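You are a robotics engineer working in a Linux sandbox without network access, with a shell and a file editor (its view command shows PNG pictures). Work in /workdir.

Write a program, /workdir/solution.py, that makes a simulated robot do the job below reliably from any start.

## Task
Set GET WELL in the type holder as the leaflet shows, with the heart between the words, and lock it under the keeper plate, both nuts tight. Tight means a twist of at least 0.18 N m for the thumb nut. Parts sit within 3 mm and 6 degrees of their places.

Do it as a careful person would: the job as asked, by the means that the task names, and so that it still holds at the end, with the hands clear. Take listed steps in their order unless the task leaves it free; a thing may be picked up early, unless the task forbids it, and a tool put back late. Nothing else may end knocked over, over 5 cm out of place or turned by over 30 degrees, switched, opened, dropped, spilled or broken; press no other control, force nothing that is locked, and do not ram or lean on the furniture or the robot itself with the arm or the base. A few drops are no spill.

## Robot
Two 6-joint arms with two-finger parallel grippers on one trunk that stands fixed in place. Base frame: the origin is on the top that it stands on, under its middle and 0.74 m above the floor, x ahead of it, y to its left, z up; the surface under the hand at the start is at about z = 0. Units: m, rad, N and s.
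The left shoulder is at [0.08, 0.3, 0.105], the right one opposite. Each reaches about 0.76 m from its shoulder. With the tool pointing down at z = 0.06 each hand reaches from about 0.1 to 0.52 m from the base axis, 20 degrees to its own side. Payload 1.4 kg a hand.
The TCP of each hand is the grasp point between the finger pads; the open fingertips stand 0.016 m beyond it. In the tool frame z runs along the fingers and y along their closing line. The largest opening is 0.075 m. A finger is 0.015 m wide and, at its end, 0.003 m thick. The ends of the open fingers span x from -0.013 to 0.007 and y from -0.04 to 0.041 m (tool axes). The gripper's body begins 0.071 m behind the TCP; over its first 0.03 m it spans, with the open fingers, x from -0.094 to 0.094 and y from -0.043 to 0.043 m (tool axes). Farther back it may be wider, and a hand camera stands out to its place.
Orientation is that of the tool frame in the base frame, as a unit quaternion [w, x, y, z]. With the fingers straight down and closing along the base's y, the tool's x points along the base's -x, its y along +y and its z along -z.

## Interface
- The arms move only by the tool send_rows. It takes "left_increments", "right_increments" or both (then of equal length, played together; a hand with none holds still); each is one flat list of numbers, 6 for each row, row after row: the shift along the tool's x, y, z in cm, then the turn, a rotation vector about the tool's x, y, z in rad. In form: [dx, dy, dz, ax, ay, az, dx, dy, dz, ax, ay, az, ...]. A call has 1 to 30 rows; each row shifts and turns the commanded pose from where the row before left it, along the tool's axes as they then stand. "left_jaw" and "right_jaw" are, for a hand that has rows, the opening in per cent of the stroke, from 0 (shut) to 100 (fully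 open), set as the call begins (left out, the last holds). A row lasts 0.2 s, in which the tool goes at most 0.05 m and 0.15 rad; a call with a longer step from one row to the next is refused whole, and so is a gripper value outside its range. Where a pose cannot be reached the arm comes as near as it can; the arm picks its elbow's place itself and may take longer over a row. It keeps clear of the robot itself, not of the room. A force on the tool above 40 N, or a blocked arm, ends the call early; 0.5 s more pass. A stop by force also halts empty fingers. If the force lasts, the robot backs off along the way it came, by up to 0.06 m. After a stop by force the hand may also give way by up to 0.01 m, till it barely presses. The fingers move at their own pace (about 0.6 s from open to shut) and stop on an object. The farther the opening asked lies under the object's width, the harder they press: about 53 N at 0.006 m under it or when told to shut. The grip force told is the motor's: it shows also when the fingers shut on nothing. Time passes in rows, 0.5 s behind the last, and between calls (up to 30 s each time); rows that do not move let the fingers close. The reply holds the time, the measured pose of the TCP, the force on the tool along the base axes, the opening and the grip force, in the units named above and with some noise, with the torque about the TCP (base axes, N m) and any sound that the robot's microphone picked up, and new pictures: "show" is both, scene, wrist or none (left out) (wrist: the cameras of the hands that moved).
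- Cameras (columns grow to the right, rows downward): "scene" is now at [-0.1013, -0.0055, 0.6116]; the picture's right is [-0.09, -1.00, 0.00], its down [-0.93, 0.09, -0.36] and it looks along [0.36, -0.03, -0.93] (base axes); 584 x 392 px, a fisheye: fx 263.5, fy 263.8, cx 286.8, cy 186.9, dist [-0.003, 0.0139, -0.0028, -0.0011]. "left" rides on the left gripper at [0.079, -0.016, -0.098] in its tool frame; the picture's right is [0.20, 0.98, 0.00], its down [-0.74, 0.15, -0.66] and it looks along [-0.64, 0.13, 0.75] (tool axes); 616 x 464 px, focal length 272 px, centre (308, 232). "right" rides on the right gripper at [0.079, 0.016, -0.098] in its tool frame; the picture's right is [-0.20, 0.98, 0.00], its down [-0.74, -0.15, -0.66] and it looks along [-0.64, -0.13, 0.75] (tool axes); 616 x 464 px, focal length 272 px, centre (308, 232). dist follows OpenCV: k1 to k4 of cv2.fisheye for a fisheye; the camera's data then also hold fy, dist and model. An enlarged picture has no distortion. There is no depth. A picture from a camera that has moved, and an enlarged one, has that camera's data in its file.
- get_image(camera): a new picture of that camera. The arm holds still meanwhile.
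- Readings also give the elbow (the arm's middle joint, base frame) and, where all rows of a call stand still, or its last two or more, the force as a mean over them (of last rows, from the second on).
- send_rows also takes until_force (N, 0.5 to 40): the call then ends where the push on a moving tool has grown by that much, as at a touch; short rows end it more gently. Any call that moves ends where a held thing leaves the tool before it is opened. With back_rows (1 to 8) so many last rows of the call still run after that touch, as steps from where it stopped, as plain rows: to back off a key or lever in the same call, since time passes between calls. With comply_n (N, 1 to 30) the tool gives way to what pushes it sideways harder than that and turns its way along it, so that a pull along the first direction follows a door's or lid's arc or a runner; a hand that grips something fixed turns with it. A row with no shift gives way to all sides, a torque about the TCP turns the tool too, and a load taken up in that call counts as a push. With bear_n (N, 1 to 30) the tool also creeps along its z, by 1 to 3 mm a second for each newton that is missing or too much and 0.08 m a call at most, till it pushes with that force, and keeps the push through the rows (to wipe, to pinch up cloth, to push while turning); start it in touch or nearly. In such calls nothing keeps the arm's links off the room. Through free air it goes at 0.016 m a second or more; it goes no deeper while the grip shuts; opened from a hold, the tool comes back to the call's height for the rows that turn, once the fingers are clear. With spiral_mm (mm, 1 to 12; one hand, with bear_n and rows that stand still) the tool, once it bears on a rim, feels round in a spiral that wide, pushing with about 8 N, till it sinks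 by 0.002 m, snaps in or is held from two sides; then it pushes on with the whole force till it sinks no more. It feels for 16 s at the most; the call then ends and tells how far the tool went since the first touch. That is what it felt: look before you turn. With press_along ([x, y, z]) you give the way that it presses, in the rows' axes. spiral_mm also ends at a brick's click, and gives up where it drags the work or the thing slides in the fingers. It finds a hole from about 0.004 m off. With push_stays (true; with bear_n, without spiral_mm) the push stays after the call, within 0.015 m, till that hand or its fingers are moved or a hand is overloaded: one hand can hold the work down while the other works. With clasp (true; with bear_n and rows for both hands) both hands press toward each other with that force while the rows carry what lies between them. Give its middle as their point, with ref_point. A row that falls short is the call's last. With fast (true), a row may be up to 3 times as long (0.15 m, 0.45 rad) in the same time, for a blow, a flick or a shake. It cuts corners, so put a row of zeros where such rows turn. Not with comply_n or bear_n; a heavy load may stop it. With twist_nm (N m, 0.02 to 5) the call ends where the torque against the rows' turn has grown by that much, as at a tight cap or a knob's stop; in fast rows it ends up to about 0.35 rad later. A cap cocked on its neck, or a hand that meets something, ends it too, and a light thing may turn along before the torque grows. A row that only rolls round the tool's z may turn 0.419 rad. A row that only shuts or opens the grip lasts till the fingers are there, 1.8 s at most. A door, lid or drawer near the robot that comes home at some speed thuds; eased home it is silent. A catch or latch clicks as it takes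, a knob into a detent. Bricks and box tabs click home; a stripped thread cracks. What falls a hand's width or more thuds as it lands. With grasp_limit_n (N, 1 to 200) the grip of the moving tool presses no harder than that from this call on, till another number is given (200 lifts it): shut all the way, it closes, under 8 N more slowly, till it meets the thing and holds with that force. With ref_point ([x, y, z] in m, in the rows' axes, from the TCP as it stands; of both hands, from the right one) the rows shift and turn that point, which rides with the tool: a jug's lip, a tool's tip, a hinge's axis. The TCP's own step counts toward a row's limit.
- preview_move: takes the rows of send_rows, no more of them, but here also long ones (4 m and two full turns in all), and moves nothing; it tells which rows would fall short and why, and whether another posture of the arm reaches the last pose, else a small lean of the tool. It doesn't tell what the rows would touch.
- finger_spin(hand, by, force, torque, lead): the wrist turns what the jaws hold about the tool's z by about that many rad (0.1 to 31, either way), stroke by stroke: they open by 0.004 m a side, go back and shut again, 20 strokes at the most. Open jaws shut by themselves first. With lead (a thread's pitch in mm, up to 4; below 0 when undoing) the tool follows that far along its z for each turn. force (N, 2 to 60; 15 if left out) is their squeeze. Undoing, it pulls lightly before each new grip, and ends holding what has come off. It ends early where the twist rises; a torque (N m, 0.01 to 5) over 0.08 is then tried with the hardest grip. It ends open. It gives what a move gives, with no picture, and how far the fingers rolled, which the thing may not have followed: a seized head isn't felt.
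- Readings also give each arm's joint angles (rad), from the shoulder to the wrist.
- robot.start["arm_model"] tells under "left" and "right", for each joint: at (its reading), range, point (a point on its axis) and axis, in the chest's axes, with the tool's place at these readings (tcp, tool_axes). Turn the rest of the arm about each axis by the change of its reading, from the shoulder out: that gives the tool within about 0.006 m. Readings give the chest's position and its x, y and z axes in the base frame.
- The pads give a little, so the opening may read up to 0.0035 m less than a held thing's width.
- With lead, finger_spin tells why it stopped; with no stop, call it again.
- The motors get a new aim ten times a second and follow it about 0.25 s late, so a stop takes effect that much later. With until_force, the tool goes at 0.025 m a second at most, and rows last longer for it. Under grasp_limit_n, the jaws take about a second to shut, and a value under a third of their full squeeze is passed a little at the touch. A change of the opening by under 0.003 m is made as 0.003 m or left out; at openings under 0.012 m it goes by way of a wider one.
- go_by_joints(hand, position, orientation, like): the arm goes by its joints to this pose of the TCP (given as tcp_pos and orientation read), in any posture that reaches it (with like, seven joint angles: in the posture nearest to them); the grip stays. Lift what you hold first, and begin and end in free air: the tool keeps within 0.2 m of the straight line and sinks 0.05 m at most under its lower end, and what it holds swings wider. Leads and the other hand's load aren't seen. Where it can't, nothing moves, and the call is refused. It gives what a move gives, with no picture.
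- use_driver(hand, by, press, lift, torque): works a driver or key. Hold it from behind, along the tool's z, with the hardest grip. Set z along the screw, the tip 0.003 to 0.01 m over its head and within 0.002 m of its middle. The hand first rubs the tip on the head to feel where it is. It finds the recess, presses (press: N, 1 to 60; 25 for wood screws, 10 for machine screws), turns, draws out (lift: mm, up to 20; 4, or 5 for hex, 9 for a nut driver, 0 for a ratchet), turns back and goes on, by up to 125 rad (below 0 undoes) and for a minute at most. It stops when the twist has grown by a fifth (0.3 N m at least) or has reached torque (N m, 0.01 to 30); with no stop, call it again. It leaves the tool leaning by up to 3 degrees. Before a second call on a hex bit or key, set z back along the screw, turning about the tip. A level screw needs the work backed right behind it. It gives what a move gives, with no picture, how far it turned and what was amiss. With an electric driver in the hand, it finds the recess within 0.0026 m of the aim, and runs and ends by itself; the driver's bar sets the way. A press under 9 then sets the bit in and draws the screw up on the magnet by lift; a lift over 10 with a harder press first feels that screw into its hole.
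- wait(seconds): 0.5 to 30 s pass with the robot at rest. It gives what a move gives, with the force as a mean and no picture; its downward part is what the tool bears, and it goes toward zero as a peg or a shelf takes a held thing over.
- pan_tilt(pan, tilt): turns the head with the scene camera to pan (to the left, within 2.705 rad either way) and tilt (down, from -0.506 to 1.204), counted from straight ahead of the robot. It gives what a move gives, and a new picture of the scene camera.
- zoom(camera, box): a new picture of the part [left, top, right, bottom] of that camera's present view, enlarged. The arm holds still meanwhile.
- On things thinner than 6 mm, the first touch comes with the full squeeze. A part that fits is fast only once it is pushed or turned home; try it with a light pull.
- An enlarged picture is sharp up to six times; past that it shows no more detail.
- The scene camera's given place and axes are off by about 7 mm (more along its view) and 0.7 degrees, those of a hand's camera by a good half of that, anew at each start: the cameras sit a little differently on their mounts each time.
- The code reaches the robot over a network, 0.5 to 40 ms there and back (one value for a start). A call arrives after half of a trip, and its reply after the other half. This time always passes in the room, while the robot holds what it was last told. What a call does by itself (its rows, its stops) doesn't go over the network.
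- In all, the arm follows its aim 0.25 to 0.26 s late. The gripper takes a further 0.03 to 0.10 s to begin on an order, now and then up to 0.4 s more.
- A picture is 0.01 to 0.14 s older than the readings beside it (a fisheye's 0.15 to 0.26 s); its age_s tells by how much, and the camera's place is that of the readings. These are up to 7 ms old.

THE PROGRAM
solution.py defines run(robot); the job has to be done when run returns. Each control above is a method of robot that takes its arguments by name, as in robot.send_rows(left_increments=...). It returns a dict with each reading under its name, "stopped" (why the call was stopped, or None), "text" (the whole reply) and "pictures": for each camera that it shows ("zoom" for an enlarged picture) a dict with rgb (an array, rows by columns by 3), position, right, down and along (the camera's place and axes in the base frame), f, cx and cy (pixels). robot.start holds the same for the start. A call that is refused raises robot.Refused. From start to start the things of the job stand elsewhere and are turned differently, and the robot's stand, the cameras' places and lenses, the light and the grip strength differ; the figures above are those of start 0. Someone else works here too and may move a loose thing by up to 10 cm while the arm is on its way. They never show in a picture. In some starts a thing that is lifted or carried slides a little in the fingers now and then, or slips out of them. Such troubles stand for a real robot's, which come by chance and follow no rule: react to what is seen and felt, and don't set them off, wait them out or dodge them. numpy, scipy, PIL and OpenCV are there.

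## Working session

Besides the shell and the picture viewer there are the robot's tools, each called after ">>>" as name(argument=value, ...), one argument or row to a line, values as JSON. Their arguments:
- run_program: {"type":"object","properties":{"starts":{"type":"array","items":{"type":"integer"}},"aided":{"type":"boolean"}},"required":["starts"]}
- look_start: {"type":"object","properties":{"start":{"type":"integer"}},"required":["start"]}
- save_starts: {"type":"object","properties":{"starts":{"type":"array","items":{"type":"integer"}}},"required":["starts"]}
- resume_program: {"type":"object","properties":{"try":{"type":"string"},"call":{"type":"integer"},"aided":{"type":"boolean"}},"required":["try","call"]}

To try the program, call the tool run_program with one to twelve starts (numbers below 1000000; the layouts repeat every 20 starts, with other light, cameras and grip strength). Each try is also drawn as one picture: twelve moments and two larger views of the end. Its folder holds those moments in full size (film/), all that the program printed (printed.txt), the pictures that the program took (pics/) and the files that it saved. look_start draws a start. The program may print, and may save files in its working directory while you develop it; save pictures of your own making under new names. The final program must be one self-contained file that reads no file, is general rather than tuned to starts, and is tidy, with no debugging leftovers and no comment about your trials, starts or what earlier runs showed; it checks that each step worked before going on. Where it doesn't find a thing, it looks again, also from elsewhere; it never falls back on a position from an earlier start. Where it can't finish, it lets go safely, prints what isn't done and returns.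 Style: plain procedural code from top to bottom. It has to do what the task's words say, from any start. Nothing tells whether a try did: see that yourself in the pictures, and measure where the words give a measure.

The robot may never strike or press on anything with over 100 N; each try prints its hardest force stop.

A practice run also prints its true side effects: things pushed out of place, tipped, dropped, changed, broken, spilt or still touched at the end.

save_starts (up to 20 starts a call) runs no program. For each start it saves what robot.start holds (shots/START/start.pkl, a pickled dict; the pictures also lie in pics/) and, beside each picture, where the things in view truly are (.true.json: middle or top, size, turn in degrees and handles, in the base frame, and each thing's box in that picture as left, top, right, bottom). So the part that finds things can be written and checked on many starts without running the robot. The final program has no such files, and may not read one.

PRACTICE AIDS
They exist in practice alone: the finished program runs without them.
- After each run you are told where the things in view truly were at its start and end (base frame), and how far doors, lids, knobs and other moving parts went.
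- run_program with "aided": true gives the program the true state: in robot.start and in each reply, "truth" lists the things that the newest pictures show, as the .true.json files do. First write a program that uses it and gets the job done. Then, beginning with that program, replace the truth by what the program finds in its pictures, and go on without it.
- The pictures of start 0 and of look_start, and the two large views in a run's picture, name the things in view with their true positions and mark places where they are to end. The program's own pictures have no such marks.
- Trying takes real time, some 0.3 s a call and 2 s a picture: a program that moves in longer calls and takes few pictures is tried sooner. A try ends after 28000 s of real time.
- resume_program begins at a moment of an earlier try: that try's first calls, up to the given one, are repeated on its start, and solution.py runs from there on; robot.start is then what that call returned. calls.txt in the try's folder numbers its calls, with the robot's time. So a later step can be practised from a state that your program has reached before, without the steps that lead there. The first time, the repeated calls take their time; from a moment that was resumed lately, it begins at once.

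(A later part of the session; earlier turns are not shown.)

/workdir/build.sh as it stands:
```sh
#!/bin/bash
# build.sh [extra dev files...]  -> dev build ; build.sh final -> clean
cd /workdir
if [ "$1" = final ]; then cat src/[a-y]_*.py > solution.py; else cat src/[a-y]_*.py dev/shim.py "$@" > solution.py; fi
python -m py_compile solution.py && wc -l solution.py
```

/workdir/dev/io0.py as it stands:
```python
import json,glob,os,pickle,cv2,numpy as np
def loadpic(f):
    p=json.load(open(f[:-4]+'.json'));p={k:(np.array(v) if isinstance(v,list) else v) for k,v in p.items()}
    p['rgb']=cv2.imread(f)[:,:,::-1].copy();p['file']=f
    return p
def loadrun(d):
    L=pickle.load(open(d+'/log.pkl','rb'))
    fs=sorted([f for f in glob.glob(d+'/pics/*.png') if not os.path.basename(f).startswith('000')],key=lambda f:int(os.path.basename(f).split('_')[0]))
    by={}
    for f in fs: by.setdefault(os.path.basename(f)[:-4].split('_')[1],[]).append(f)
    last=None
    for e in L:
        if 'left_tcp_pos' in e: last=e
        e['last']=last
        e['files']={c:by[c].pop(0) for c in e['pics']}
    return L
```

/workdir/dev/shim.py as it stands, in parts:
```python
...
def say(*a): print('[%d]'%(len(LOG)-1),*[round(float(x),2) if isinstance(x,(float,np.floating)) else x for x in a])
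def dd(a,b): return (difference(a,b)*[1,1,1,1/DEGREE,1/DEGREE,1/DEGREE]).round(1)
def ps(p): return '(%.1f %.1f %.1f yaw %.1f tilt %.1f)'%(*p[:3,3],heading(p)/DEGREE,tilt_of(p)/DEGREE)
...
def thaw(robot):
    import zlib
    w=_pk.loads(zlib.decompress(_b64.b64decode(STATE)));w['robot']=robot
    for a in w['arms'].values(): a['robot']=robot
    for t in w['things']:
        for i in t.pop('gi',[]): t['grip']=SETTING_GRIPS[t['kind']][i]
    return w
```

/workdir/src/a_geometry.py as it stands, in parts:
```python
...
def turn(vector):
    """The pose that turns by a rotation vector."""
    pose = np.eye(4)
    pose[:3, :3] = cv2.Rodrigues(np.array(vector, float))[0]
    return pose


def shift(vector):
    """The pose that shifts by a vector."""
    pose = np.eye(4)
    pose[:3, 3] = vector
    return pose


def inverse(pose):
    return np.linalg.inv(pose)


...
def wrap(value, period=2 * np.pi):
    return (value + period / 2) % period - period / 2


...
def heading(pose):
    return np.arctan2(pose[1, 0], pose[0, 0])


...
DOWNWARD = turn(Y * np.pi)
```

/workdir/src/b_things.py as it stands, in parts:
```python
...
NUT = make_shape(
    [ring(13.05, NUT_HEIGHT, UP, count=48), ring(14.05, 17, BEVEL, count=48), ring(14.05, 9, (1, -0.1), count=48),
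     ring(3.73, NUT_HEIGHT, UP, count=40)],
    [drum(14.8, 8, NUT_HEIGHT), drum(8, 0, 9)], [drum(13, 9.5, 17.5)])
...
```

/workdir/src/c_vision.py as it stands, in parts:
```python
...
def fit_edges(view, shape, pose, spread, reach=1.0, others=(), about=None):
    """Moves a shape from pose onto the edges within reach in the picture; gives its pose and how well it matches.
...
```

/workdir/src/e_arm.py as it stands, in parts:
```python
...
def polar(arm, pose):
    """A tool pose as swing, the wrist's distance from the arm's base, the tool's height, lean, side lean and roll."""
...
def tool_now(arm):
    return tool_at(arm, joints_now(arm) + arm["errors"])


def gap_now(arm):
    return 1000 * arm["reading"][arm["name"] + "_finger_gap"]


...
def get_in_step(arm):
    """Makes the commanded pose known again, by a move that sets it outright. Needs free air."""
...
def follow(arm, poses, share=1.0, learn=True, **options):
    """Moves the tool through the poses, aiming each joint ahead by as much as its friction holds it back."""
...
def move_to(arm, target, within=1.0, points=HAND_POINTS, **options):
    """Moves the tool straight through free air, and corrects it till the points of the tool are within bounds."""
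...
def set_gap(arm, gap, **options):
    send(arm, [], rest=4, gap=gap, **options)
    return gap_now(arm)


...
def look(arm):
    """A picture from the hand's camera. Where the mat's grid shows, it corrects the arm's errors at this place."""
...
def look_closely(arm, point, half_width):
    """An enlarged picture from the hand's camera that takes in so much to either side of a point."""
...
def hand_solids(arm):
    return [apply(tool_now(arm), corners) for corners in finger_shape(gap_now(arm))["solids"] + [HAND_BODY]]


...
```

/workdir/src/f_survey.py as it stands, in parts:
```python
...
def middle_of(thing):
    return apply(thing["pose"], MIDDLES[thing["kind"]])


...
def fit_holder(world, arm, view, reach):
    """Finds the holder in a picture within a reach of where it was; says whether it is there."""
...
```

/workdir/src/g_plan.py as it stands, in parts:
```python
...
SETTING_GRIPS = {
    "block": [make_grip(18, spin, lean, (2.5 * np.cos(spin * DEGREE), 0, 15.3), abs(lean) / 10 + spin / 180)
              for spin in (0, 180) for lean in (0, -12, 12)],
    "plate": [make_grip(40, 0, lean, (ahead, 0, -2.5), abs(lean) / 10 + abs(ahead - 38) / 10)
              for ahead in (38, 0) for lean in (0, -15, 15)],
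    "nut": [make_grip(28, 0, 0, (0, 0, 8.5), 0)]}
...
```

```bash
cd /workdir && cat src/g_plan.py src/h_task.py; cat dev/shim.py dev/w1.py
```

```text
# ---------------------------------------------------------------- choosing grips and places

MOST_LEAN, HOVER, PLAY = 35 * DEGREE, 45.0, 7.0
ALIKE = {"block": [np.eye(4)], "plate": [np.eye(4), turn(Z * np.pi)],
         "nut": [turn(Z * angle) for angle in np.arange(0, 360, 30) * DEGREE]}
CORNERS = {"block": BLOCK_CORNERS, "nut": NUT_CORNERS, "plate": box(118, 20, 0, PLATE_THICKNESS)}


def make_grip(width, spin, lean, tip, cost, depth=0.0):
    """A way to hold a thing: the tool's pose on it, turned about its z and then leaning about the closing line."""
    tool = shift(tip) @ turn(Z * spin * DEGREE) @ turn(X * np.pi) @ turn(Y * lean * DEGREE) @ shift(Z * (depth - FINGERTIP))
    return {"tool": tool, "width": width, "cost": cost}


# With the first grips a thing can be set in its place; the others serve to lay it ready for those.
SETTING_GRIPS = {
    "block": [make_grip(18, spin, lean, (2.5 * np.cos(spin * DEGREE), 0, 15.3), abs(lean) / 10 + spin / 180)
              for spin in (0, 180) for lean in (0, -12, 12)],
    "plate": [make_grip(40, 0, lean, (ahead, 0, -2.5), abs(lean) / 10 + abs(ahead - 38) / 10)
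              for ahead in (38, 0) for lean in (0, -15, 15)],
    "nut": [make_grip(28, 0, 0, (0, 0, 8.5), 0)]}
FETCHING_GRIPS = {
    "block": [make_grip(18, spin, lean, (0, 0, 15 + abs(lean) / 12), 0) for spin in (0, 180) for lean in range(-33, 34, 11)]
    + [make_grip(26, spin, lean, (0, 0, 8.5), 0.3, 2) for spin in (0, 180) for lean in range(45, 316, 10)]
    + [make_grip(16, spin, lean, (0, 0, 12), 0.1, 3) for spin in (90, 270) for lean in range(0, 360, 11)],
    "plate": [make_grip(40, 0, lean, (0, 0, -2.5), 0) for lean in range(-30, 31, 15)],
    "nut": [make_grip(28, 0, lean, (0, 0, 9), 0) for lean in range(-33, 34, 11)]}


def hand_outline(gap):
    """Points on the fingers, the gripper's body and the camera, in the tool's frame."""
    levels = ((16, -6, 3), (10, -12, 3.5), (4, -17, 5), (-8, -26, 7), (-25, -37, 14), (-50, -50, 28))
    fingers = [(x, side * (gap / 2 + y), z) for z, back, thick in levels for x in np.linspace(back, 6, 5)
               for y in (0, thick) for side in (-1, 1)]
    return np.vstack([fingers, HAND_BODY, box(15, 35, -115, -75) + X * 80])


def clearance(points, things):
    """The least distance of the points from the things."""
    least = np.inf
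    for thing in things:
        local = apply(inverse(thing["pose"]), points)
        for corners in SHAPES[thing["kind"]]["solids"]:
            least = min(least, length(local - np.clip(local, corners.min(0), corners.max(0))).min())
    return least


def hover_over(tool):
    return tool @ shift(-Z * HOVER)


def lean_of(tool):
    return np.pi - tilt_of(tool)


def effort(arm, tool, gap, things):
    """How awkward it is to bring the hand to a pose between the things; infinite where it can't be done."""
    if lean_of(tool) > MOST_LEAN + 0.1:
        return np.inf
    room = min(joint_room(arm, tool), joint_room(arm, hover_over(tool)))
    if room < 0.02:
        return np.inf
    points = apply(tool, hand_outline(gap))
    from_base = length((points - arm["base"])[:, :2]).min()
    from_pole = length(points[:, :2]).min()
    near = [thing for thing in things if length(middle_of(thing) - tool[:3, 3]) < 230]
    free = clearance(np.vstack([points, points - 15 * tool[:3, 2]]), near)
    if free < 1.5 or from_base < 55 or from_pole < 45 or polar(arm, tool)[1] < 110:
        return np.inf
    return (lean_of(tool) ** 2 * 4 + max(0.3 - room, 0) * 5 + max(8 - free, 0) * 0.4
            + max(110 - min(from_base, from_pole), 0) * 0.03)


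def besides(world, thing):
    return [other for other in world["things"] if other is not thing]


def picking_effort(world, arm, thing, pose, grip):
    tool, floor = pose @ grip["tool"], apply(pose, CORNERS[thing["kind"]])[:, 2].min()
    if lean_of(tool) > MOST_LEAN + 0.1 or apply(tool, HAND_POINTS * [0.24, 0.8, 1])[:, 2].min() < floor - 4 * (thing["kind"] == "plate"):
        return np.inf
    return grip["cost"] + effort(arm, tool, grip["width"] + 2 * PLAY, besides(world, thing))


def best_seating(world, arm, kind, seat, on_thing):
    """The least effort to seat a thing that the tool holds so, and the seat turned to suit."""
    ways = [(effort(arm, world["holder"]["pose"] @ seat @ alike @ on_thing, 30, []), seat @ alike) for alike in ALIKE[kind]]
    if kind == "nut":
        ways = [(cost + abs(polar(arm, world["holder"]["pose"] @ way @ on_thing)[5]), way) for cost, way in ways]
    return min(ways, key=lambda way: way[0])


def setting_grips(world, kind, seat):
    """The arms and grips with which a thing can be seated, each with its effort."""
    ways = [(best_seating(world, arm, kind, seat, grip["tool"])[0] + 12 * (name == "left"), arm, grip)
            for name, arm in world["arms"].items() for grip in SETTING_GRIPS[kind]]
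    ways = sorted((way for way in ways if way[0] < np.inf), key=lambda way: way[0])
    if not ways:
        raise RuntimeError(f"no hand reaches the place for the {kind}")
    return ways


def laid_down(kind, held):
    """The pose in which to let go of a thing so that it comes out as upright as may be, the tool heading along x."""
    poses = [DOWNWARD @ turn(Y * lean) @ held for lean in np.linspace(-MOST_LEAN, MOST_LEAN, 29)]
    pose = min(poses, key=tilt_of)
    corners = apply(pose, CORNERS[kind])
    return shift(-np.r_[corners.mean(0)[:2], corners[:, 2].min()]) @ pose


def choose_grip(world, thing, seat):
    """The arm and the tool's pose to pick a thing up with: so that it can be seated at once, or else laid ready."""
    kind, ways = thing["kind"], []
    setting = setting_grips(world, kind, seat) if kind != "block" or thing["sign"] else []
    fetching = [(6 + 3 * (name == "left") + 6 * max(tilt_of(laid_down(kind, inverse(grip["tool"]))) - 0.3, 0), arm, grip)
                for name, arm in world["arms"].items() for grip in FETCHING_GRIPS[kind]]
    for (cost, arm, grip), alike in itertools.product(setting + fetching, ALIKE[kind]):
        cost += picking_effort(world, arm, thing, thing["pose"] @ alike, grip)
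        if cost < np.inf:
            away = np.abs(polar(arm, thing["pose"] @ alike @ grip["tool"]) - polar(arm, tool_now(arm)))[3:].sum()
            ways.append((cost + 0.3 * away + arm["parked"], arm, grip, thing["pose"] @ alike))
    for _, arm, grip, pose in sorted(ways, key=lambda way: way[0])[:25]:
        make_way(world, arm)
        if can_get_to(arm, pose @ grip["tool"]):
            thing["pose"] = pose
            return arm, grip
    raise RuntimeError(f"no hand can take hold of a {kind} where it lies")


def can_get_to(arm, tool):
    return clear_of_itself(arm, route(arm, tool_now(arm), hover_over(tool)) + [tool])


def choose_spot(world, arm, seat):
    """A pose on a free part of the mat to lay the arm's load down in, from where it can best be seated."""
    load = arm["load"]
    kind, others, laid = load["kind"], besides(world, load), laid_down(load["kind"], load["held"])
    setting, ways = setting_grips(world, kind, seat)[:2], []
    bases = [arm["base"], setting[0][1]["base"]]
    spots = sorted(world["spots"], key=lambda spot: max(abs(length(spot - base) - 290) for base in bases)
                   + 0.15 * length(spot - load["pose"][:3, 3]))
    spots = [spot for spot in spots if clearance(spot[None] + Z * 12, others) > 35]
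    for spot, angle in itertools.product(spots[:60:3], np.arange(0, 360, 30) * DEGREE):
        pose = standing(*spot, angle) @ laid
        cost = effort(arm, pose @ inverse(load["held"]), load["width"] + 2 * PLAY, others)
        if cost < np.inf and clearance(apply(pose, CORNERS[kind]), others) > 15:
            if tilt_of(pose) < 0.8:
                cost += min(first + picking_effort(world, setter, load, settled(pose) @ alike, grip)
                            for first, setter, grip in setting for alike in ALIKE[kind][::3 if kind == "nut" else 1])
            ways.append((cost, pose))
    for cost, pose in sorted(ways, key=lambda way: way[0])[:12]:
        if cost < np.inf and can_get_to(arm, pose @ inverse(load["held"])):
            return pose
    raise RuntimeError(f"there is no free spot to lay a {kind} down")


def settled(pose):
    """The upright pose on the mat that a tilted one falls into."""
    pose = nudged(pose, np.r_[0, 0, 0, unit(np.cross(pose[:3, 2], Z)) * tilt_of(pose)])
    return standing(*pose[:2, 3], MAT_TOP, heading(pose))


# ---------------------------------------------------------------- picking up and laying down

PINCH_FRAME = turn(X * np.pi / 2)
LEAST_SCORES = {"block": 0.45, "nut": 0.35, "plate": 0.45}
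RIMS = {"block": POCKET_DEPTH, "plate": STUD_TOP - PLATE_SEAT, "nut": STUD_TOP - PLATE_SEAT - PLATE_THICKNESS}


def find_again(world, arm, thing):
    """Finds a thing exactly from above; says whether it is near where it was taken to be."""
    view, others, kind = look(arm), hand_solids(arm), thing["kind"]
    if kind == "plate":
        pose, score = search_edges(view, PLATE, thing["pose"], [20, 20, 3, 0.03, 0.015, 0.05], lattice(2.5, 25, 25, 0),
                                   np.arange(-3, 4) * DEGREE, others)
        found = [{"kind": kind, "pose": pose}] if score > LEAST_SCORES[kind] else []
    else:
        middle = middle_of(thing)
        found = things_in(look_closely(arm, middle, 32 if thing["sure"] else 48), others, middle)
        found = [other for other in found if other["kind"] == kind and length(middle_of(other) - middle) < 30]
    if found:
        best = min(found, key=lambda other: length(middle_of(other) - middle_of(thing)))
        if kind == "nut":
            best["pose"] = best["pose"] @ turn(Z * (heading(thing["pose"]) - heading(best["pose"])))
        thing.update(best, sure=True)
    return bool(found)


def view_of(arm, thing):
    """A picture from the hand's camera that shows the whole of a thing, as large as may be."""
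    return look(arm) if thing["kind"] == "plate" else look_closely(arm, middle_of(thing), 30)


def fit_load(arm, view):
    """Finds how the load sits between the fingers, where it may have slid and turned about the closing line."""
    load, frame = arm["load"], tool_now(arm) @ PINCH_FRAME
    view = {**view, "pose": inverse(frame) @ view["pose"]}
    others = [apply(inverse(frame), corners) for corners in hand_solids(arm)]
    shape, pose = SHAPES[load["kind"]], inverse(PINCH_FRAME) @ load["held"]
    long = load["kind"] == "plate"
    spread = [2, 2, 0.5, 0.015, 0.015 if load["kind"] != "nut" else 1e-3, 0.05]
    fit = fit_edges(view, shape, pose, spread, 1.5, others)
    if fit[1] < 0.8 * load["score"]:
        angles = np.arange(-6, 7) * (1.5 if long else 5) * DEGREE
        spread = [8, 8, 0.5, 0.015, 0.015, 0.3]
        fit = max(fit, search_edges(view, shape, pose, spread, lattice(1.0, 9, 9, 0), angles, others, 8), key=lambda f: f[1])
    if fit[1] < LEAST_SCORES[load["kind"]]:
        raise RuntimeError(f"the {load['kind']} is not to be seen between the fingers")
    load.update(held=PINCH_FRAME @ fit[0], pose=frame @ fit[0], score=fit[1])


def holds(arm):
    return arm["load"] is not None and abs(gap_now(arm) - arm["load"]["width"] + 1.5) < 4


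def carry(arm):
    """Checks that the load is still in the hand, and notes where it is."""
    if not holds(arm):
        raise RuntimeError(f"the {arm['load']['kind']} has left the fingers")
    arm["load"]["pose"] = tool_now(arm) @ arm["load"]["held"]


def pick_up(world, arm, thing, grip):
    """Takes hold of a thing from the hover above it, and lifts it."""
    move_to(arm, hover_over(thing["pose"] @ grip["tool"]) @ shift(Z * 15), 2.0, gap=grip["width"] + 2 * PLAY)
    for back in (14, 0):
        move_to(arm, thing["pose"] @ grip["tool"] @ shift(-Z * back), 1.5 if back else 1.0)
        spread = [3, 3, 1.5, 0.015, 0.015, 1e-3 if thing["kind"] == "nut" else 0.04]
        pose, score = fit_edges(view_of(arm, thing), SHAPES[thing["kind"]], thing["pose"], spread, 2.5, hand_solids(arm))
        if score < LEAST_SCORES[thing["kind"]]:
            raise RuntimeError(f"the {thing['kind']} is no longer under the hand")
        thing["pose"] = pose
    if farthest(tool_now(arm), thing["pose"] @ grip["tool"], HAND_POINTS[:, None].mean(0)) > 1.5:
        move_to(arm, thing["pose"] @ grip["tool"], 1.0)
    off = inverse(grip["tool"]) @ inverse(thing["pose"]) @ tool_now(arm)
    held = inverse(grip["tool"] @ shift(off[:3, 3] * [1, 0, 1]) @ turn(turn_of(off) * Y))
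    set_gap(arm, 0)
    arm["load"] = thing
    thing.update(held=held, width=grip["width"], grip=grip, score=1.0, misses=0)
    carry(arm)
    follow(arm, line(tool_now(arm), shift(Z * 35) @ tool_now(arm) @ shift(-Z * 5)))
    carry(arm)
    fit_load(arm, view_of(arm, thing))


def let_go(arm):
    """Opens the fingers just clear of the load and draws the hand back."""
    load = arm["load"]
    carry(arm)
    set_gap(arm, load["width"] + 2 * PLAY - 4)
    arm["load"] = None
    follow(arm, line(tool_now(arm), hover_over(tool_now(arm))))


def lay_down(world, arm, seat):
    """Lays the load on a free spot of the mat."""
    load = arm["load"]
    while True:
        pose = choose_spot(world, arm, seat)
        travel(arm, shift(Z * HOVER) @ pose @ inverse(load["held"]))
        carry(arm)
        view = look(arm)
        ground = lattice(4, 24, 24, 0) + np.r_[apply(pose, MIDDLES[load["kind"]])[:2], MAT_TOP]
        ground = ground[~hidden(view, ground, hand_solids(arm) + solids_of([load])) & in_picture(view, project(view, ground))]
        if (sample(mat_mask(view).astype(np.float32), project(view, ground)[None]) < 0.5).sum() <= 0.15 * len(ground):
            break
        world["spots"] = [spot for spot in world["spots"] if length(spot - pose[:3, 3]) > 50]
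    fit_load(arm, view_of(arm, load))
    tool = pose @ inverse(load["held"])
    tool[2, 3] += MAT_TOP - apply(tool @ load["held"], CORNERS[load["kind"]])[:, 2].min()
    move_to(arm, shift(Z * 5) @ tool, 2.0)
    press_to(arm, shift(-Z * 1.5) @ tool)
    let_go(arm)
    load.update(pose=settled(load["pose"]) if tilt_of(load["pose"]) < 0.8 else load["pose"], sure=False)


# ---------------------------------------------------------------- seating a thing in the holder

def well_held(load):
    """Whether the load sits in the fingers nearly as one of the grips for seating has it."""
    if not any(load["grip"] is grip for grip in SETTING_GRIPS[load["kind"]]) or load["misses"] > 2:
        return False
    off = inverse(load["grip"]["tool"]) @ inverse(load["held"]) @ shift(Z * FINGERTIP)
    slid, turned = off[:3, 3] - Z * FINGERTIP, abs(turn_of(off)[1])
    most = {"block": (4.5, 3.5, 0.2), "plate": (12, 2.5, 0.2), "nut": (2.0, 3.0, 0.06)}[load["kind"]]
    return abs(slid[0]) < most[0] and abs(slid[2]) < most[1] and turned < most[2]


def telling_points(kind):
    """The points of a thing that have to meet their places."""
    return {"block": box(8, 13, 0, 0)[::2], "plate": np.outer(STUD_XS, X), "nut": drum(3, 0, 10, 4)}[kind]


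def sight(world, arm, seat, reach):
    """Finds the holder and the load in one picture; gives the way of the load's telling points to their places."""
    load = arm["load"]
    carry(arm)
    before, view = world["holder"]["pose"] @ seat, look(arm)
    carry(arm)
    seen = fit_holder(world, arm, view, reach)
    if seen and load["kind"] != "plate":
        view = look_closely(arm, (before[:3, 3] + Z * RIMS[load["kind"]] + middle_of(load)) / 2, 42)
        seen = fit_holder(world, arm, view, 1.0)
    if not seen or length((world["holder"]["pose"] @ seat - before)[:3, 3]) > 9:
        world["holder"]["sure"] = False
        raise RuntimeError("the type holder is not where it was")
    fit_load(arm, view)
    points = telling_points(load["kind"])
    return apply(world["holder"]["pose"] @ seat, points) - apply(load["pose"], points)


def move_load(world, arm, seat, height, within):
    load = arm["load"]
    move_to(arm, shift(Z * height) @ world["holder"]["pose"] @ seat @ inverse(load["held"]), within,
            apply(load["held"], telling_points(load["kind"])))


def line_up(world, arm, seat):
    """Brings the load just above the rim that it has to pass, steering by the camera."""
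    load = arm["load"]
    rim_height = RIMS[load["kind"]]
    tool = shift(Z * (rim_height + 28)) @ world["holder"]["pose"] @ seat @ inverse(load["held"])
    if farthest(tool_now(arm), tool, HAND_POINTS) > 40:
        travel(arm, tool)
    else:
        move_to(arm, tool, 3.0)
    sight(world, arm, seat, 24)
    move_load(world, arm, seat, rim_height + 10, 1.5)
    sight(world, arm, seat, 2.5)
    for _ in range(5):
        if not well_held(load):
            raise RuntimeError(f"the {load['kind']} has slid in the fingers")
        move_load(world, arm, seat, rim_height + 2.5, 0.7)
        if length(sight(world, arm, seat, 2.0)[:, :2]).max() < 1.1:
            break


def press_home(world, arm, seat):
    """Presses the load down from above its rim; raises unless it goes all the way."""
    load = arm["load"]
    press_to(arm, shift(-Z * 3) @ world["holder"]["pose"] @ seat @ inverse(load["held"]))
    if -sight(world, arm, seat, 2.0)[:, 2].min() > 3.0:
        raise RuntimeError(f"the {load['kind']} does not go home")


def screw_down(world, arm, seat):
    """Lowers a nut on its stud and turns it till it is tight."""
    load, name = arm["load"], arm["name"]
    press_to(arm, shift(Z * (RIMS["nut"] - 4)) @ world["holder"]["pose"] @ seat @ inverse(load["held"]))
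    sight(world, arm, seat, 2.0)
    arm["load"], arm["in_step"] = None, False
    for _ in range(5):
        arm["reading"] = world["robot"].finger_spin(hand=name, by=25.0, force=20, torque=0.3, lead=THREAD_PITCH)
        print(arm["reading"]["text"], arm["reading"]["stopped"])
        look_closely(arm, (world["holder"]["pose"] @ seat)[:3, 3] + Z * 10, 35)
        if "twist" in arm["reading"]["text"]:
            break
    back_off(arm)


def sits_right(world, arm, thing, seat):
    """Looks whether a thing that has been let go sits in its seat."""
    pose = world["holder"]["pose"] @ seat
    others = hand_solids(arm) + solids_of([other for other in world["things"] if other["seat"] is not None])
    view = look(arm)
    fit_holder(world, arm, view, 2.5)
    thing["pose"] = pose = world["holder"]["pose"] @ seat
    view = view if thing["kind"] == "plate" else look_closely(arm, middle_of(thing), 35)
    others += [apply(world["holder"]["pose"], HOLDER["solids"][0])]
    thing["pose"], score = fit_edges(view, SHAPES[thing["kind"]], pose, [1, 1, 3, 0.05, 0.05, 0.02], 1.5, others)
    return score > LEAST_SCORES[thing["kind"]] and farthest(thing["pose"], pose, telling_points(thing["kind"])) < 3


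def set_in(world, arm, seat):
    """Seats the load in the holder and lets go of it."""
    load = arm["load"]
    load["misses"] += 1
    line_up(world, arm, seat)
    if load["kind"] == "nut":
        screw_down(world, arm, seat)
    else:
        press_home(world, arm, seat)
        let_go(arm)
    if not sits_right(world, arm, load, seat):
        raise RuntimeError(f"the {load['kind']} does not sit right")
    load.update(seat=seat, pose=world["holder"]["pose"] @ seat)


# ---------------------------------------------------------------- the job

def back_off(arm):
    """Draws the hand up into free air, and makes its commanded pose known again if it isn't."""
    if not arm["in_step"]:
        arm["command"] = read_pose(arm["reading"], arm["name"])
    tool = tool_now(arm)
    if tool[2, 3] < 80:
        follow(arm, line(tool, shift(Z * 25) @ tool @ shift(-Z * 20)), learn=False)
    if not arm["in_step"]:
        get_in_step(arm)


def recover(world):
    """After a mishap: frees the hands, and looks for a thing that has left the fingers."""
    for arm in world["arms"].values():
        load = arm["load"]
        if load is not None and not holds(arm):
            arm["load"] = None
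            forget(world, load)
            set_gap(arm, load["width"] + 2 * PLAY)
        if not arm["parked"]:
            back_off(arm)


def candidates(world, kind, sign, seat):
    """The loose things that are, or may turn out to be, the wanted one; the likeliest first."""
    place = (world["holder"]["pose"] @ seat)[:3, 3]
    named = [thing for thing in loose(world, kind) if thing["sign"] == sign]
    unclear = [thing for thing in loose(world, kind) if thing["sign"] != sign and (thing["sign"] is None or thing["match"] < 0.85)]
    return (sorted(named, key=lambda thing: length(middle_of(thing) - place) + 500 * (0 < thing["match"] < 0.85))
            + sorted(unclear, key=lambda thing: thing["match"]))


def fetch(world, kind, sign, seat):
    """Finds the wanted thing and picks it up; gives the arm that holds it."""
    searches = [SCAN_PLACES[:2], SCAN_PLACES[2:]]
    for _ in range(16):
        things = candidates(world, kind, sign, seat)
        if not things:
            if not searches:
                break
            survey(world)
            if not candidates(world, kind, sign, seat):
                scan(world, searches.pop(0))
            continue
        thing = things[0]
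        arm, grip = choose_grip(world, thing, seat)
        hover = hover_over(thing["pose"] @ grip["tool"])
        if farthest(tool_now(arm), hover, HAND_POINTS) < 25:
            move_to(arm, hover, 4.0, gap=STROKE)
        else:
            travel(arm, hover, gap=STROKE)
        if not find_again(world, arm, thing):
            forget(world, thing)
            look_about(world, arm)
        elif thing["sign"] == sign or (thing["sign"] is None and tilt_of(thing["pose"]) > 0.8):
            tool = thing["pose"] @ grip["tool"]
            if farthest(hover_over(tool), hover, HAND_POINTS) < 15 and picking_effort(world, arm, thing, thing["pose"], grip) < np.inf:
                pick_up(world, arm, thing, grip)
                return arm
        else:
            thing["match"] = 1.0
    raise LookupError(f"the {kind} is not to be found")


def bring(world, kind, sign, seat):
    """Takes one thing to its seat, by way of a free spot if need be, and tries again after a mishap."""
    trouble = None
    for _ in range(14):
        try:
            if trouble:
                recover(world)
            trouble = None
            if not world["holder"]["sure"]:
                find_holder(world)
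            laden = [arm for arm in world["arms"].values() if arm["load"] is not None]
            arm = laden[0] if laden else fetch(world, kind, sign, seat)
            make_way(world, arm)
            cost, turned = best_seating(world, arm, kind, seat, inverse(arm["load"]["held"]))
            if cost < np.inf and well_held(arm["load"]):
                return set_in(world, arm, turned)
            lay_down(world, arm, seat)
        except (RuntimeError, world["robot"].Refused) as mishap:
            trouble = mishap
            print(f"Trying again, as {mishap}.")
    raise LookupError(trouble or "it takes too many tries")


def steps():
    """What the leaflet asks for, in its order: a name, the kind of thing, its sign and its seat in the holder."""
    blocks = [(f"the {sign} in pocket {k + 1}", "block", sign, shift([x, 0, -POCKET_DEPTH]))
              for k, (sign, x) in enumerate(zip(ROW, POCKET_XS))]
    nuts = [(f"the {side} nut", "nut", None, shift([x, 0, PLATE_SEAT + PLATE_THICKNESS]))
            for side, x in zip(("left", "right"), STUD_XS)]
    return blocks + [("the keeper plate", "plate", None, shift(Z * PLATE_SEAT))] + nuts


def run(robot):
    world = {"robot": robot, "arms": {name: make_arm(robot, name) for name in ARM_BASES}, "things": []}
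    to_do = steps()
    try:
        for arm in world["arms"].values():
            get_in_step(arm)
        for name in ("left", "right"):
            make_way(world, world["arms"][name])
            calibrate(world["arms"][name])
        survey(world)
        scan(world, SCAN_PLACES[:2])
        while to_do:
            bring(world, *to_do[0][1:])
            to_do.pop(0)
        print("GET WELL is set, with the heart between the words, and both nuts are tight.")
    except (LookupError, RuntimeError, robot.Refused) as trouble:
        print(f"Not done: {', '.join(step[0] for step in to_do)}; {trouble}.")
    make_way(world)

# ======== dev shim
import lzma as _lz, pickle as _pk, traceback as _tb, time as _time, base64 as _b64
np.set_printoptions(precision=2,suppress=True,linewidth=170)
LOG=[]
class Spy:
    def __init__(s,robot):
        s.r=robot;s.start=robot.start;s.Refused=robot.Refused;s.keep('start',{},robot.start)
    def keep(s,name,kw,r):
        e={k:v for k,v in r.items() if k!='pictures'};e['pictures']={}
        for c,p in r.get('pictures',{}).items():
            e['pictures'][c]={k:v for k,v in p.items() if k!='rgb'}
        LOG.append((name,kw,e))
    def __getattr__(s,name):
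        def f(**kw):
            try: r=getattr(s.r,name)(**kw)
            except s.Refused as x: LOG.append((name,kw,str(x)));raise
            s.keep(name,kw,r);return r
        return f
def say(*a): print('[%d]'%(len(LOG)-1),*[round(float(x),2) if isinstance(x,(float,np.floating)) else x for x in a])
def dd(a,b): return (difference(a,b)*[1,1,1,1/DEGREE,1/DEGREE,1/DEGREE]).round(1)
def ps(p): return '(%.1f %.1f %.1f yaw %.1f tilt %.1f)'%(*p[:3,3],heading(p)/DEGREE,tilt_of(p)/DEGREE)
def watch(name,after):
    f=globals()[name]
    def g(*a,**k):
        n=len(LOG);r=f(*a,**k);after(r,len(LOG)-n,*a,**k);return r
    globals()[name]=g
_run=globals().get('run')
def run(robot):
    t=_time.process_time()
    try: globals().get('experiment',_run)(Spy(robot))
    except Exception: print(_tb.format_exc())
    finally:
        if 'REPLAY' not in globals(): _pk.dump(_lz.compress(_pk.dumps(LOG)),open('log.pkl','wb'))
        print('calls',len(LOG),'cpu %.0f'%(_time.process_time()-t));print('\n'*3000)
def thaw(robot):
    import zlib
    w=_pk.loads(zlib.decompress(_b64.b64decode(STATE)));w['robot']=robot
    for a in w['arms'].values(): a['robot']=robot
    for t in w['things']:
        for i in t.pop('gi',[]): t['grip']=SETTING_GRIPS[t['kind']][i]
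    return w
def tn(t): return '%s:%s'%(t['kind'],t['sign'])
def _things(w): say('things',['%s %.2f %s%s'%(t['sign'] or t['kind'],t['match'],middle_of(t)[:2].round().astype(int),'!' if t['sure'] else '') for t in w['things'] if t['seat'] is None])
watch('survey',lambda r,n,w:_things(w))
watch('look_about',lambda r,n,w,a:_things(w))
SC=[]
def _sc(name):
    f=globals()[name]
    def g(view,shape,*a,**k):
        r=f(view,shape,*a,**k);SC.append(([n for n in SHAPES if SHAPES[n] is shape]+['?'])[0][0]+'%.2f'%r[1]);return r
    globals()[name]=g
_sc('fit_edges');_sc('search_edges')
def sc(n=4):
    r=' '.join(SC[-n:]);SC.clear();return r
watch('find_holder',lambda r,n,w:say('holder',ps(w['holder']['pose']),sc(1)))
watch('choose_grip',lambda r,n,w,t,s:say('grip',tn(t),ps(t['pose']),r[0]['name'],'w',r[1]['width'],'set' if any(r[1] is g for g in SETTING_GRIPS[t['kind']]) else 'relay','lean %.0f'%(lean_of(t['pose']@r[1]['tool'])/DEGREE),'previews',n))
watch('find_again',lambda r,n,w,a,t:say(' found',r,tn(t),ps(t['pose']),'m %.2f %.2f'%(t.get('merit',0),t['match']),sc(1)))
def hs(t):
    off=inverse(t['grip']['tool'])@inverse(t['held']);return 'held off %s %s'%(off[:3,3].round(1),(turn_of(off)/DEGREE).round(1))
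watch('pick_up',lambda r,n,w,a,t,g:say(' picked',n,'gap %.1f'%gap_now(a),hs(t),sc(30)))
watch('choose_spot',lambda r,n,w,a,s:say(' spot',ps(r)))
watch('lay_down',lambda r,n,w,a,s:say(' laid',n))
def _si(r,n,w,a,s,reach):
    R=w['holder']['pose'][:3,:3];d=r@R
    say('  sight',(d.mean(0) if len(d)>2 else d.ravel()).round(1),'max %.1f'%length(r[:,:2]).max(),hs(a['load']),ps(w['holder']['pose']),sc(3),'F',a['reading'][a['name']+'_force'])
watch('sight',_si)
watch('press_to',lambda r,n,a,t,*x:say('  pressed',n,dd(tool_now(a),t),a['reading'][a['name']+'_force']))
watch('sits_right',lambda r,n,w,a,t,s:say(' sits',r,dd(inverse(w['holder']['pose'])@t['pose'],s),sc(2)))
watch('recover',lambda r,n,w:say('recovered',sc(6)))
watch('fit_arm',lambda r,n,arm,S:say('calibrated',arm['name'],arm['offsets']*1e3,arm['mount'][:3,3],'grid',ps(arm['grid']),len(S)))
```

```bash
cd /workdir && ls runs/010_start3 | head -20 && grep -v '^$' runs/010_start3/printed.txt | tail -50 | cut -c1-420; sed -n 795,815p runs/010_start3/calls.txt | cut -c1-200; cat dev/dv.py dev/rp.py
```

```text
calls.txt
film
film.png
log.pkl
pics
printed.txt
solution.py
right_tcp_pos: [0.3126, -0.0229, 0.0541]
right_orientation: [-0.009, 0.251, 0.967, -0.041]
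right_force: [1.0, 1.7, -0.1]
right_mean force: [1.26, 1.33, 0.33]
right_ft_torque: [-0.03, 0.01, 0.04]
right_finger_gap: 0.063
right_gripper_force: 0.0
right_joint angles: [0.733, 0.545, 0.0, 1.415, 1.262, 1.6, 1.244]
right_elbow: [0.176, -0.1949, 0.3309]
chest position: [0.0, 0.0001, 0.105]
chest axes: [[1.0, 0.0, 0.0], [0.0, 1.0, 0.0], [0.0, 0.0, 1.0]]
head pan, tilt: [0.0, 1.1]
fingers rolled: 14.486
strokes: 6 None
time: 1039.1
left_tcp_pos: [0.1381, 0.5042, 0.1633]
left_orientation: [0.029, -0.569, 0.822, 0.022]
left_force: [1.1, 0.7, -1.2]
left_mean force: [0.08, -0.04, 0.21]
left_ft_torque: [0.01, -0.01, -0.03]
left_finger_gap: 0.0262
left_gripper_force: 0.0
left_joint angles: [-1.203, -0.091, 0.0, 1.749, 1.412, 1.576, 0.009]
left_elbow: [0.059, 0.296, 0.368]
right_tcp_pos: [0.3087, -0.0229, 0.0481]
right_orientation: [0.035, 0.714, -0.699, 0.004]
right_force: [0.3, 1.6, 0.3]
right_mean force: [0.94, 1.26, 0.41]
right_ft_torque: [0.0, -0.02, -0.01]
right_finger_gap: 0.0637
right_gripper_force: 0.1
right_joint angles: [0.915, 0.616, 0.0, 1.335, 1.26, 1.571, -0.679]
right_elbow: [0.165, -0.1629, 0.3209]
chest position: [0.0, 0.0001, 0.105]
chest axes: [[1.0, 0.0, 0.0], [0.0, 1.0, 0.0], [0.0, 0.0, 1.0]]
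head pan, tilt: [0.0, 1.1]
fingers rolled: 0.314
strokes: 2
stopped: the twist at the wrist rose to the torque asked for the twist at the wrist rose to the torque asked for
[900]  sits True [-0.1 -0.2  0.7 -1.6 -0.9  0. ] h0.80 n0.35
[913] things ['holder 0.00 [ 311 -129]!', 'C 0.96 [ 333 -334]', 'F 0.98 [325  68]']
[915] things ['holder 0.00 [ 311 -129]!', 'C 0.96 [ 333 -334]', 'F 0.98 [325  68]']
[917] things ['holder 0.00 [ 311 -129]!', 'C 0.96 [ 333 -334]', 'F 0.98 [325  68]']
[929] things ['holder 0.00 [ 311 -129]!', 'C 0.96 [ 332 -334]', 'F 0.98 [325  68]']
[934] things ['holder 0.00 [ 311 -129]!', 'C 0.96 [ 332 -334]', 'F 0.98 [325  68]']
[936] things ['holder 0.00 [ 311 -129]!', 'C 0.96 [ 332 -334]', 'F 0.98 [325  68]']
[940] things ['holder 0.00 [ 311 -129]!', 'C 0.96 [ 332 -334]', 'F 0.98 [325  68]']
[945] things ['holder 0.00 [ 311 -129]!', 'C 0.96 [ 332 -334]', 'F 0.98 [325  68]']
Not done: the right nut; the nut is not to be found.
calls 947 cpu 62
795 769.7 s send_rows
796 769.7 s get_image
797 769.9 s zoom
798 770.8 s send_rows
799 771.8 s send_rows
800 771.8 s get_image
801 771.9 s zoom
802 850.9 s finger_spin
803 850.9 s zoom
804 870.6 s finger_spin
805 870.7 s zoom
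806 872.7 s finger_spin
807 872.8 s zoom
808 874.8 s finger_spin
809 874.8 s zoom
810 876.9 s finger_spin
811 876.9 s zoom
812 878.2 s send_rows
813 879.0 s go_by_joints
814 879.0 s get_image
815 879.1 s zoom
import glob,os,sys,json,pickle
for f in sorted(glob.glob('/workdir/src/[a-y]_*.py')): exec(compile(open(f).read(),f,'exec'))
sys.path.append('/workdir');from mont import mont
from io0 import loadpic,loadrun
np.set_printoptions(precision=3,suppress=True,linewidth=170)
def V(f):
    if not f.startswith('/'): f=glob.glob('/workdir/runs/'+f.split(':')[0]+'*/pics/'+f.split(':')[1]+'*.png')[-1]
    v=make_view(loadpic(f));v['file']=f;return v
def draw(v,items,s=2,crop=None,gamma=0.7):
    im=cv2.resize((255*(v['rgb'][:,:,::-1]/255.)**gamma).astype('u1'),None,fx=s,fy=s,interpolation=cv2.INTER_CUBIC)
    for k,P in enumerate(items):
        for u,w in (project(v,P[:,:3])+.5)*s-.5:
            if 1<u<im.shape[1]-2 and 1<w<im.shape[0]-2: im[int(round(w)),int(round(u))-1:int(round(u))+1]=[(255,0,255),(255,255,0),(0,0,255),(0,255,0)][k%4]
    if crop is not None:
        c=(project(v,crop[0])*s).astype(int);h=crop[1];im=cv2.copyMakeBorder(im,h,h,h,h,0)[max(0,c[1]):max(0,c[1])+2*h,max(0,c[0]):max(0,c[0])+2*h]
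    return im
def bundle(obs,model,par,fixed,widths=(3,2,2,1.5,1.5,1,1,.8,.8),damp=3.):
    """obs: dicts view,pose,spread,(others),(key),(arg); poses sharing key are one"""
    names=[k for k in par if k not in fixed];K=len(names);keys=sorted({o.setdefault('key',i) for i,o in enumerate(obs)},key=str)
    for o in obs: o.setdefault('about',o['pose'])
    for wd in widths:
        H=np.zeros((K+6*len(keys),)*2);b=np.zeros(len(H));sc=[]
        for o in obs:
            v=o['view'];arg=o.get('arg',());M=model(par,*arg);E=M['edges'];vis=visible_edges(v,M,o['pose'],o.get('others',()))
            ok=(E[:,None,:6]==vis[None,:,:6]).all(2).any(1)
            e=placed(o['pose'],E[ok]);w_=max(.7,wd*v['f']/900);n,m,w=nearest_edges(v,e,w_);p0=project(v,e[:,:3])
            J=np.zeros((len(m),len(H)));i=K+6*keys.index(o['key'])
            for k in range(K): J[:,k]=((project(v,apply(o['pose'],model({**par,names[k]:par[names[k]]+1e-4},*arg)['edges'][ok,:3]))-p0)*n).sum(1)/1e-4
            for k in range(6): J[:,i+k]=((project(v,apply(nudged(o['pose'],np.eye(6)[k]*1e-5),E[ok,:3]))-p0)*n).sum(1)/1e-5
            W=w/(1+(m/w_)**2)**2;H+=(J.T*W)@J;b+=(J.T*W)@m;F=1/np.square(o['spread'],dtype=float);H[i:i+6,i:i+6]+=np.diag(F);b[i:i+6]+=F*difference(o['about'],o['pose'])
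            sc.append(np.mean(w*np.exp(-.5*m*m)))
        dx=np.linalg.solve(H+np.diag([damp]*K+[1e-6]*6*len(keys)),b)
        for k in range(K): par[names[k]]+=dx[k]
        for o in obs: i=K+6*keys.index(o['key']);o['pose']=nudged(o['pose'],dx[i:i+6])
    print(np.round(sc,2));print({k:round(float(v),2) for k,v in par.items()})
def tool_read(r,h):
    q=r[h+'_orientation'];T=shift(1000*np.array(r[h+'_tcp_pos']));T[:3,:3]=Rotation.from_quat([*q[1:],q[0]]).as_matrix();return T
import lzma
def rundir(name): return glob.glob('/workdir/runs/'+name)[0] if '*' in name else '/workdir/runs/'+name
def loadlog(name):
    d=rundir(name);L=pickle.loads(lzma.decompress(pickle.load(open(d+'/log.pkl','rb'))))
    by={}
    for f in sorted(glob.glob(d+'/pics/*.png'),key=lambda f:int(os.path.basename(f).split('_')[0])): by.setdefault(os.path.basename(f)[:-4].split('_')[1],[]).append(f)
    for n,kw,r in L:
        if isinstance(r,dict):
            for c,p in r['pictures'].items(): p['file']=by[c].pop(0) if by.get(c) else None
    return L
def pic(L,i,c=None):
    P=L[i][2]['pictures'];p=dict(P[c or list(P)[0]]);p['rgb']=cv2.imread(p['file'])[:,:,::-1].copy();return p
def truth0(s):
    th={}
    for c in ['scene','left','right']:
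        for t in json.load(open(f'/workdir/shots/{s%20}/pics/000_{c}.true.json'))['things']: th[(t['name'],tuple(t['centre']))]=t
    return list(th.values())
"""replay: rp(run, upto, code='own'|'new') -> (globals, world); snapshot for resume"""
from dv import *
import io,contextlib,base64,zlib
class Halt(BaseException): pass
class Replay:
    class Refused(Exception): pass
    def __init__(s,L,upto): s.L=L;s.i=0;s.upto=upto;s.start=s.get(0)
    def get(s,i):
        r=s.L[i][2]
        if isinstance(r,str): raise s.Refused(r)
        return {**r,'pictures':{c:pic(s.L,i,c) for c in r['pictures']}}
    def __getattr__(s,name):
        def f(**kw):
            s.i+=1
            if s.i>s.upto or s.i>=len(s.L): raise Halt()
            assert s.L[s.i][0]==name,(s.i,name,s.L[s.i][0])
            return s.get(s.i)
        return f
def rp(run,upto,hook=None,quiet=True):
    g={'REPLAY':1};exec(compile(open(rundir(run)+'/solution.py').read(),'sol','exec'),g);W=[]
    f=g['make_way'];g['make_way']=lambda w,*a:(W.append(w),f(w,*a))[1]
    if hook: hook(g)
    with contextlib.redirect_stdout(io.StringIO()) if quiet else contextlib.nullcontext():
        try: g['_run'](g['Spy'](Replay(loadlog(run),upto)))
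        except Halt: pass
    return g,W[-1]
def freeze(g,w):
    w['robot']=None
    for a in w['arms'].values():
        a['robot']=None;a['reading']={k:v for k,v in a['reading'].items() if k!='pictures'}
    for t in w['things']:
        if 'grip' in t: t['gi']=[i for i,x in enumerate(g['SETTING_GRIPS'][t['kind']]) if x is t['grip']]
    return pickle.dumps(w)
if __name__=='__main__':
    run,upto=sys.argv[1],int(sys.argv[2]);g,w=rp(run,upto);L=loadlog(run)
    for n,a in w['arms'].items():
        v=make_view(pic(L,0,n));a.setdefault('lens',{'f':v['f'],'centre':v['centre'],'size':np.array(v['rgb'].shape[1::-1])})
    open('/workdir/dev/st_%s_%d.py'%(run,upto),'w').write("STATE=%r\n"%base64.b64encode(zlib.compress(freeze(g,w))))
```

```bash
cd /workdir && cat > dev/x1.py <<'EOF'
def tq(arm):
    r=arm['reading'];n=arm['name'];return 'F %s T %s gap %.1f gf %s'%(r[n+'_force'],r[n+'_ft_torque'],gap_now(arm),r[n+'_gripper_force'])
def extra(arm):
    return [l for l in arm['reading']['text'].split('\n') if not l.startswith(('left_','right_','chest','head','time'))]
def experiment(robot):
    world=thaw(robot);arm=world['arms']['right'];load=arm['load'];seat=shift([-104,0,11]);grip=SETTING_GRIPS['nut'][0]['tool']
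    def stud(): return world['holder']['pose']@seat
    def see():
        view=look(arm);fit_holder(world,arm,view,2.0)
        others=hand_solids(arm)
        v=look_closely(arm,middle_of(load),30)
        p,s=fit_edges(v,NUT,load['pose'],[2,2,4,0.03,0.03,1e-3],2.0,others);load['pose']=p
        say('nut',dd(inverse(stud())@p,np.eye(4))[:5],'s %.2f'%s,'tool',dd(inverse(stud())@tool_now(arm),DOWNWARD)[:3],'roll %.2f'%polar(arm,tool_now(arm))[5],ps(world['holder']['pose']),tq(arm))
        return (inverse(stud())@p)[2,3]
    def tool(a,h): return stud()@shift(Z*h)@turn(Z*a)@grip
    def angle_for(roll):
        A=np.arange(-np.pi,np.pi,0.02);return A[np.argmin([abs(polar(arm,tool(a,0))[5]-roll) for a in A])]
    h=see()
    a=heading(inverse(stud())@tool_now(arm)@inverse(grip))
    hi=angle_for(1.7);hi=a+(hi-a)%(2*np.pi);lo=angle_for(-1.7);lo=a-(a-lo)%(2*np.pi);say('angles',lo,a,hi)
    for k in range(9):
        try:
            follow(arm,[tool(x,h-2.0) for x in np.linspace(a,lo,int((a-lo)/0.12)+2)],learn=False,twist_nm=0.08)
            stop=False
        except RuntimeError as e:
            say(e);stop=True
        say('stroke',k,'turned %.2f'%(a-heading(inverse(stud())@tool_now(arm)@inverse(grip))),tq(arm),extra(arm))
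        h=see()
        if stop and h<1.0: break
        set_gap(arm,42)
        a=heading(inverse(stud())@tool_now(arm)@inverse(grip));a=lo+wrap(a-lo-1.7)+1.7
        if not arm['in_step']: get_in_step(arm)
        follow(arm,[tool(x,h+1) for x in np.linspace(a,hi,int((hi-a)/0.12)+2)],learn=False)
        h=see();a=hi
        move_to(arm,tool(a,h),1.5)
        set_gap(arm,0,grasp_limit_n=15)
        say('gripped',tq(arm))
    for k in range(30):
        r=robot.send_rows(right_increments=[0,0,0,0,0,0.02]+[0]*12,**({'right_jaw':0,'grasp_limit_n':200} if k==0 else {}));arm['reading']=r
        say(k,'roll %.3f'%polar(arm,tool_now(arm))[5],tq(arm),extra(arm))
        if k%10==9: see()
        if abs(r['right_ft_torque'][2])>0.45: break
    see()
    set_gap(arm,42)
EOF
./build.sh dev/w1.py dev/st_010_start3_801.py dev/x1.py
```

```text
1702 solution.py
```

>>> resume_program(
  try="010_start3",
  call=801,
)

```text
start 3: the program ran to its end; ended at 772 s after 1 calls; force stops 0; side effects: type nut2 is still touched; picture: runs/011_start3/film.png
truly, at the start (base frame, m): type holder middle [0.305, -0.13, 0.026], turned -90.0 degrees; letter g block middle [0.457, 0.071, 0.019], turned -130.0 degrees; letter e block middle [0.162, -0.464, 0.013], turned -8.0 degrees; letter t block middle [0.423, 0.211, 0.019], turned -117.0 degrees; letter w block middle [0.473, -0.32, 0.019], turned -117.0 degrees; letter e block middle [0.363, 0.093, 0.019], turned -1.0 degrees; letter l block middle [0.471, -0.393, 0.019], turned 176.0 degrees; letter l block middle [0.242, 0.057, 0.019], turned -67.0 degrees; keeper plate middle [0.425, -0.13, 0.018], turned -90.0 degrees; thumb nut middle [0.395, 0.14, 0.015], turned -90.0 degrees; thumb nut middle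 [0.395, -0.4, 0.015], turned -90.0 degrees; letter c block middle [0.32, -0.33, 0.019], turned -83.0 degrees; gingham middle [0.298, 0.414, 0.024], its own corners [[0.328, 0.511, 0.003], [0.226, 0.451, 0.001], [0.268, 0.474, 0.027], [0.417, 0.331, 0.001]], 22% lying open; plate rest middle [0.425, -0.13, 0.011], turned -90.0 degrees; project board middle [0.475, -0.13, 0.003], turned -90.0 degrees; letter f block middle [0.32, 0.07, 0.019], turned -90.0 degrees
truly, at the end (base frame, m): type holder middle [0.305, -0.13, 0.026], turned -90.0 degrees; letter g block middle [0.305, -0.062, 0.029], turned -90.0 degrees; letter e block middle [0.305, -0.081, 0.029], turned -90.0 degrees; letter t block middle [0.305, -0.1, 0.029], turned -90.0 degrees; heart block middle [0.305, -0.12, 0.029], turned -90.0 degrees; letter w block middle [0.305, -0.14, 0.029], turned -90.0 degrees; letter e block middle [0.305, -0.159, 0.029], turned -90.0 degrees; letter l block middle [0.305, -0.199, 0.029], turned -90.0 degrees; letter l block middle [0.305, -0.179, 0.029], turned -90.0 degrees; keeper plate middle [0.305, -0.13, 0.031], turned -90.0 degrees; thumb nut middle [0.321, -0.414, 0.015], turned -120.0 degrees; thumb nut middle [0.305, -0.026, 0.05], turned -90.0 degrees; letter f block middle [0.32, 0.07, 0.019], turned -90.0 degrees; plate rest middle [0.425, -0.13, 0.011], turned -90.0 degrees; project board middle [0.475, -0.13, 0.003], turned -90.0 degrees; gingham middle [0.298, 0.414, 0.024], its own corners [[0.328, 0.511, 0.003], [0.226, 0.451, 0.001], [0.268, 0.474, 0.027], [0.417, 0.331, 0.001]], 22% lying open
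```

```bash
cd /workdir; ls runs | tail -3; grep -v '^$' runs/011_start3/printed.txt | cut -c1-300 | tail -40
```

```text
010_start3
010_start6
011_start3
Traceback (most recent call last):
  File "solution.py", line 1617, in run
    try: globals().get('experiment',_run)(Spy(robot))
         ~~~~~~~~~~~~~~~~~~~~~~~~~~~~~~~~^^^^^^^^^^^^
  File "solution.py", line 1676, in experiment
    h=see()
  File "solution.py", line 1669, in see
    v=look_closely(arm,middle_of(load),30)
                       ~~~~~~~~~^^^^^^
  File "solution.py", line 963, in middle_of
    return apply(thing["pose"], MIDDLES[thing["kind"]])
                 ~~~~~^^^^^^^^
TypeError: 'NoneType' object is not subscriptable
calls 2 cpu 0
```

```bash
cd /workdir && sed -i "s/load=arm\['load'\];seat=shift(\[-104,0,11\]);/load=min(loose(world,'nut'),key=lambda t:length(middle_of(t)-tool_now(arm)[:3,3]));arm['in_step']=True;seat=shift([-104,0,11]);/" dev/x1.py && ./build.sh dev/w1.py dev/st_010_start3_801.py dev/x1.py
```

```text
1702 solution.py
```

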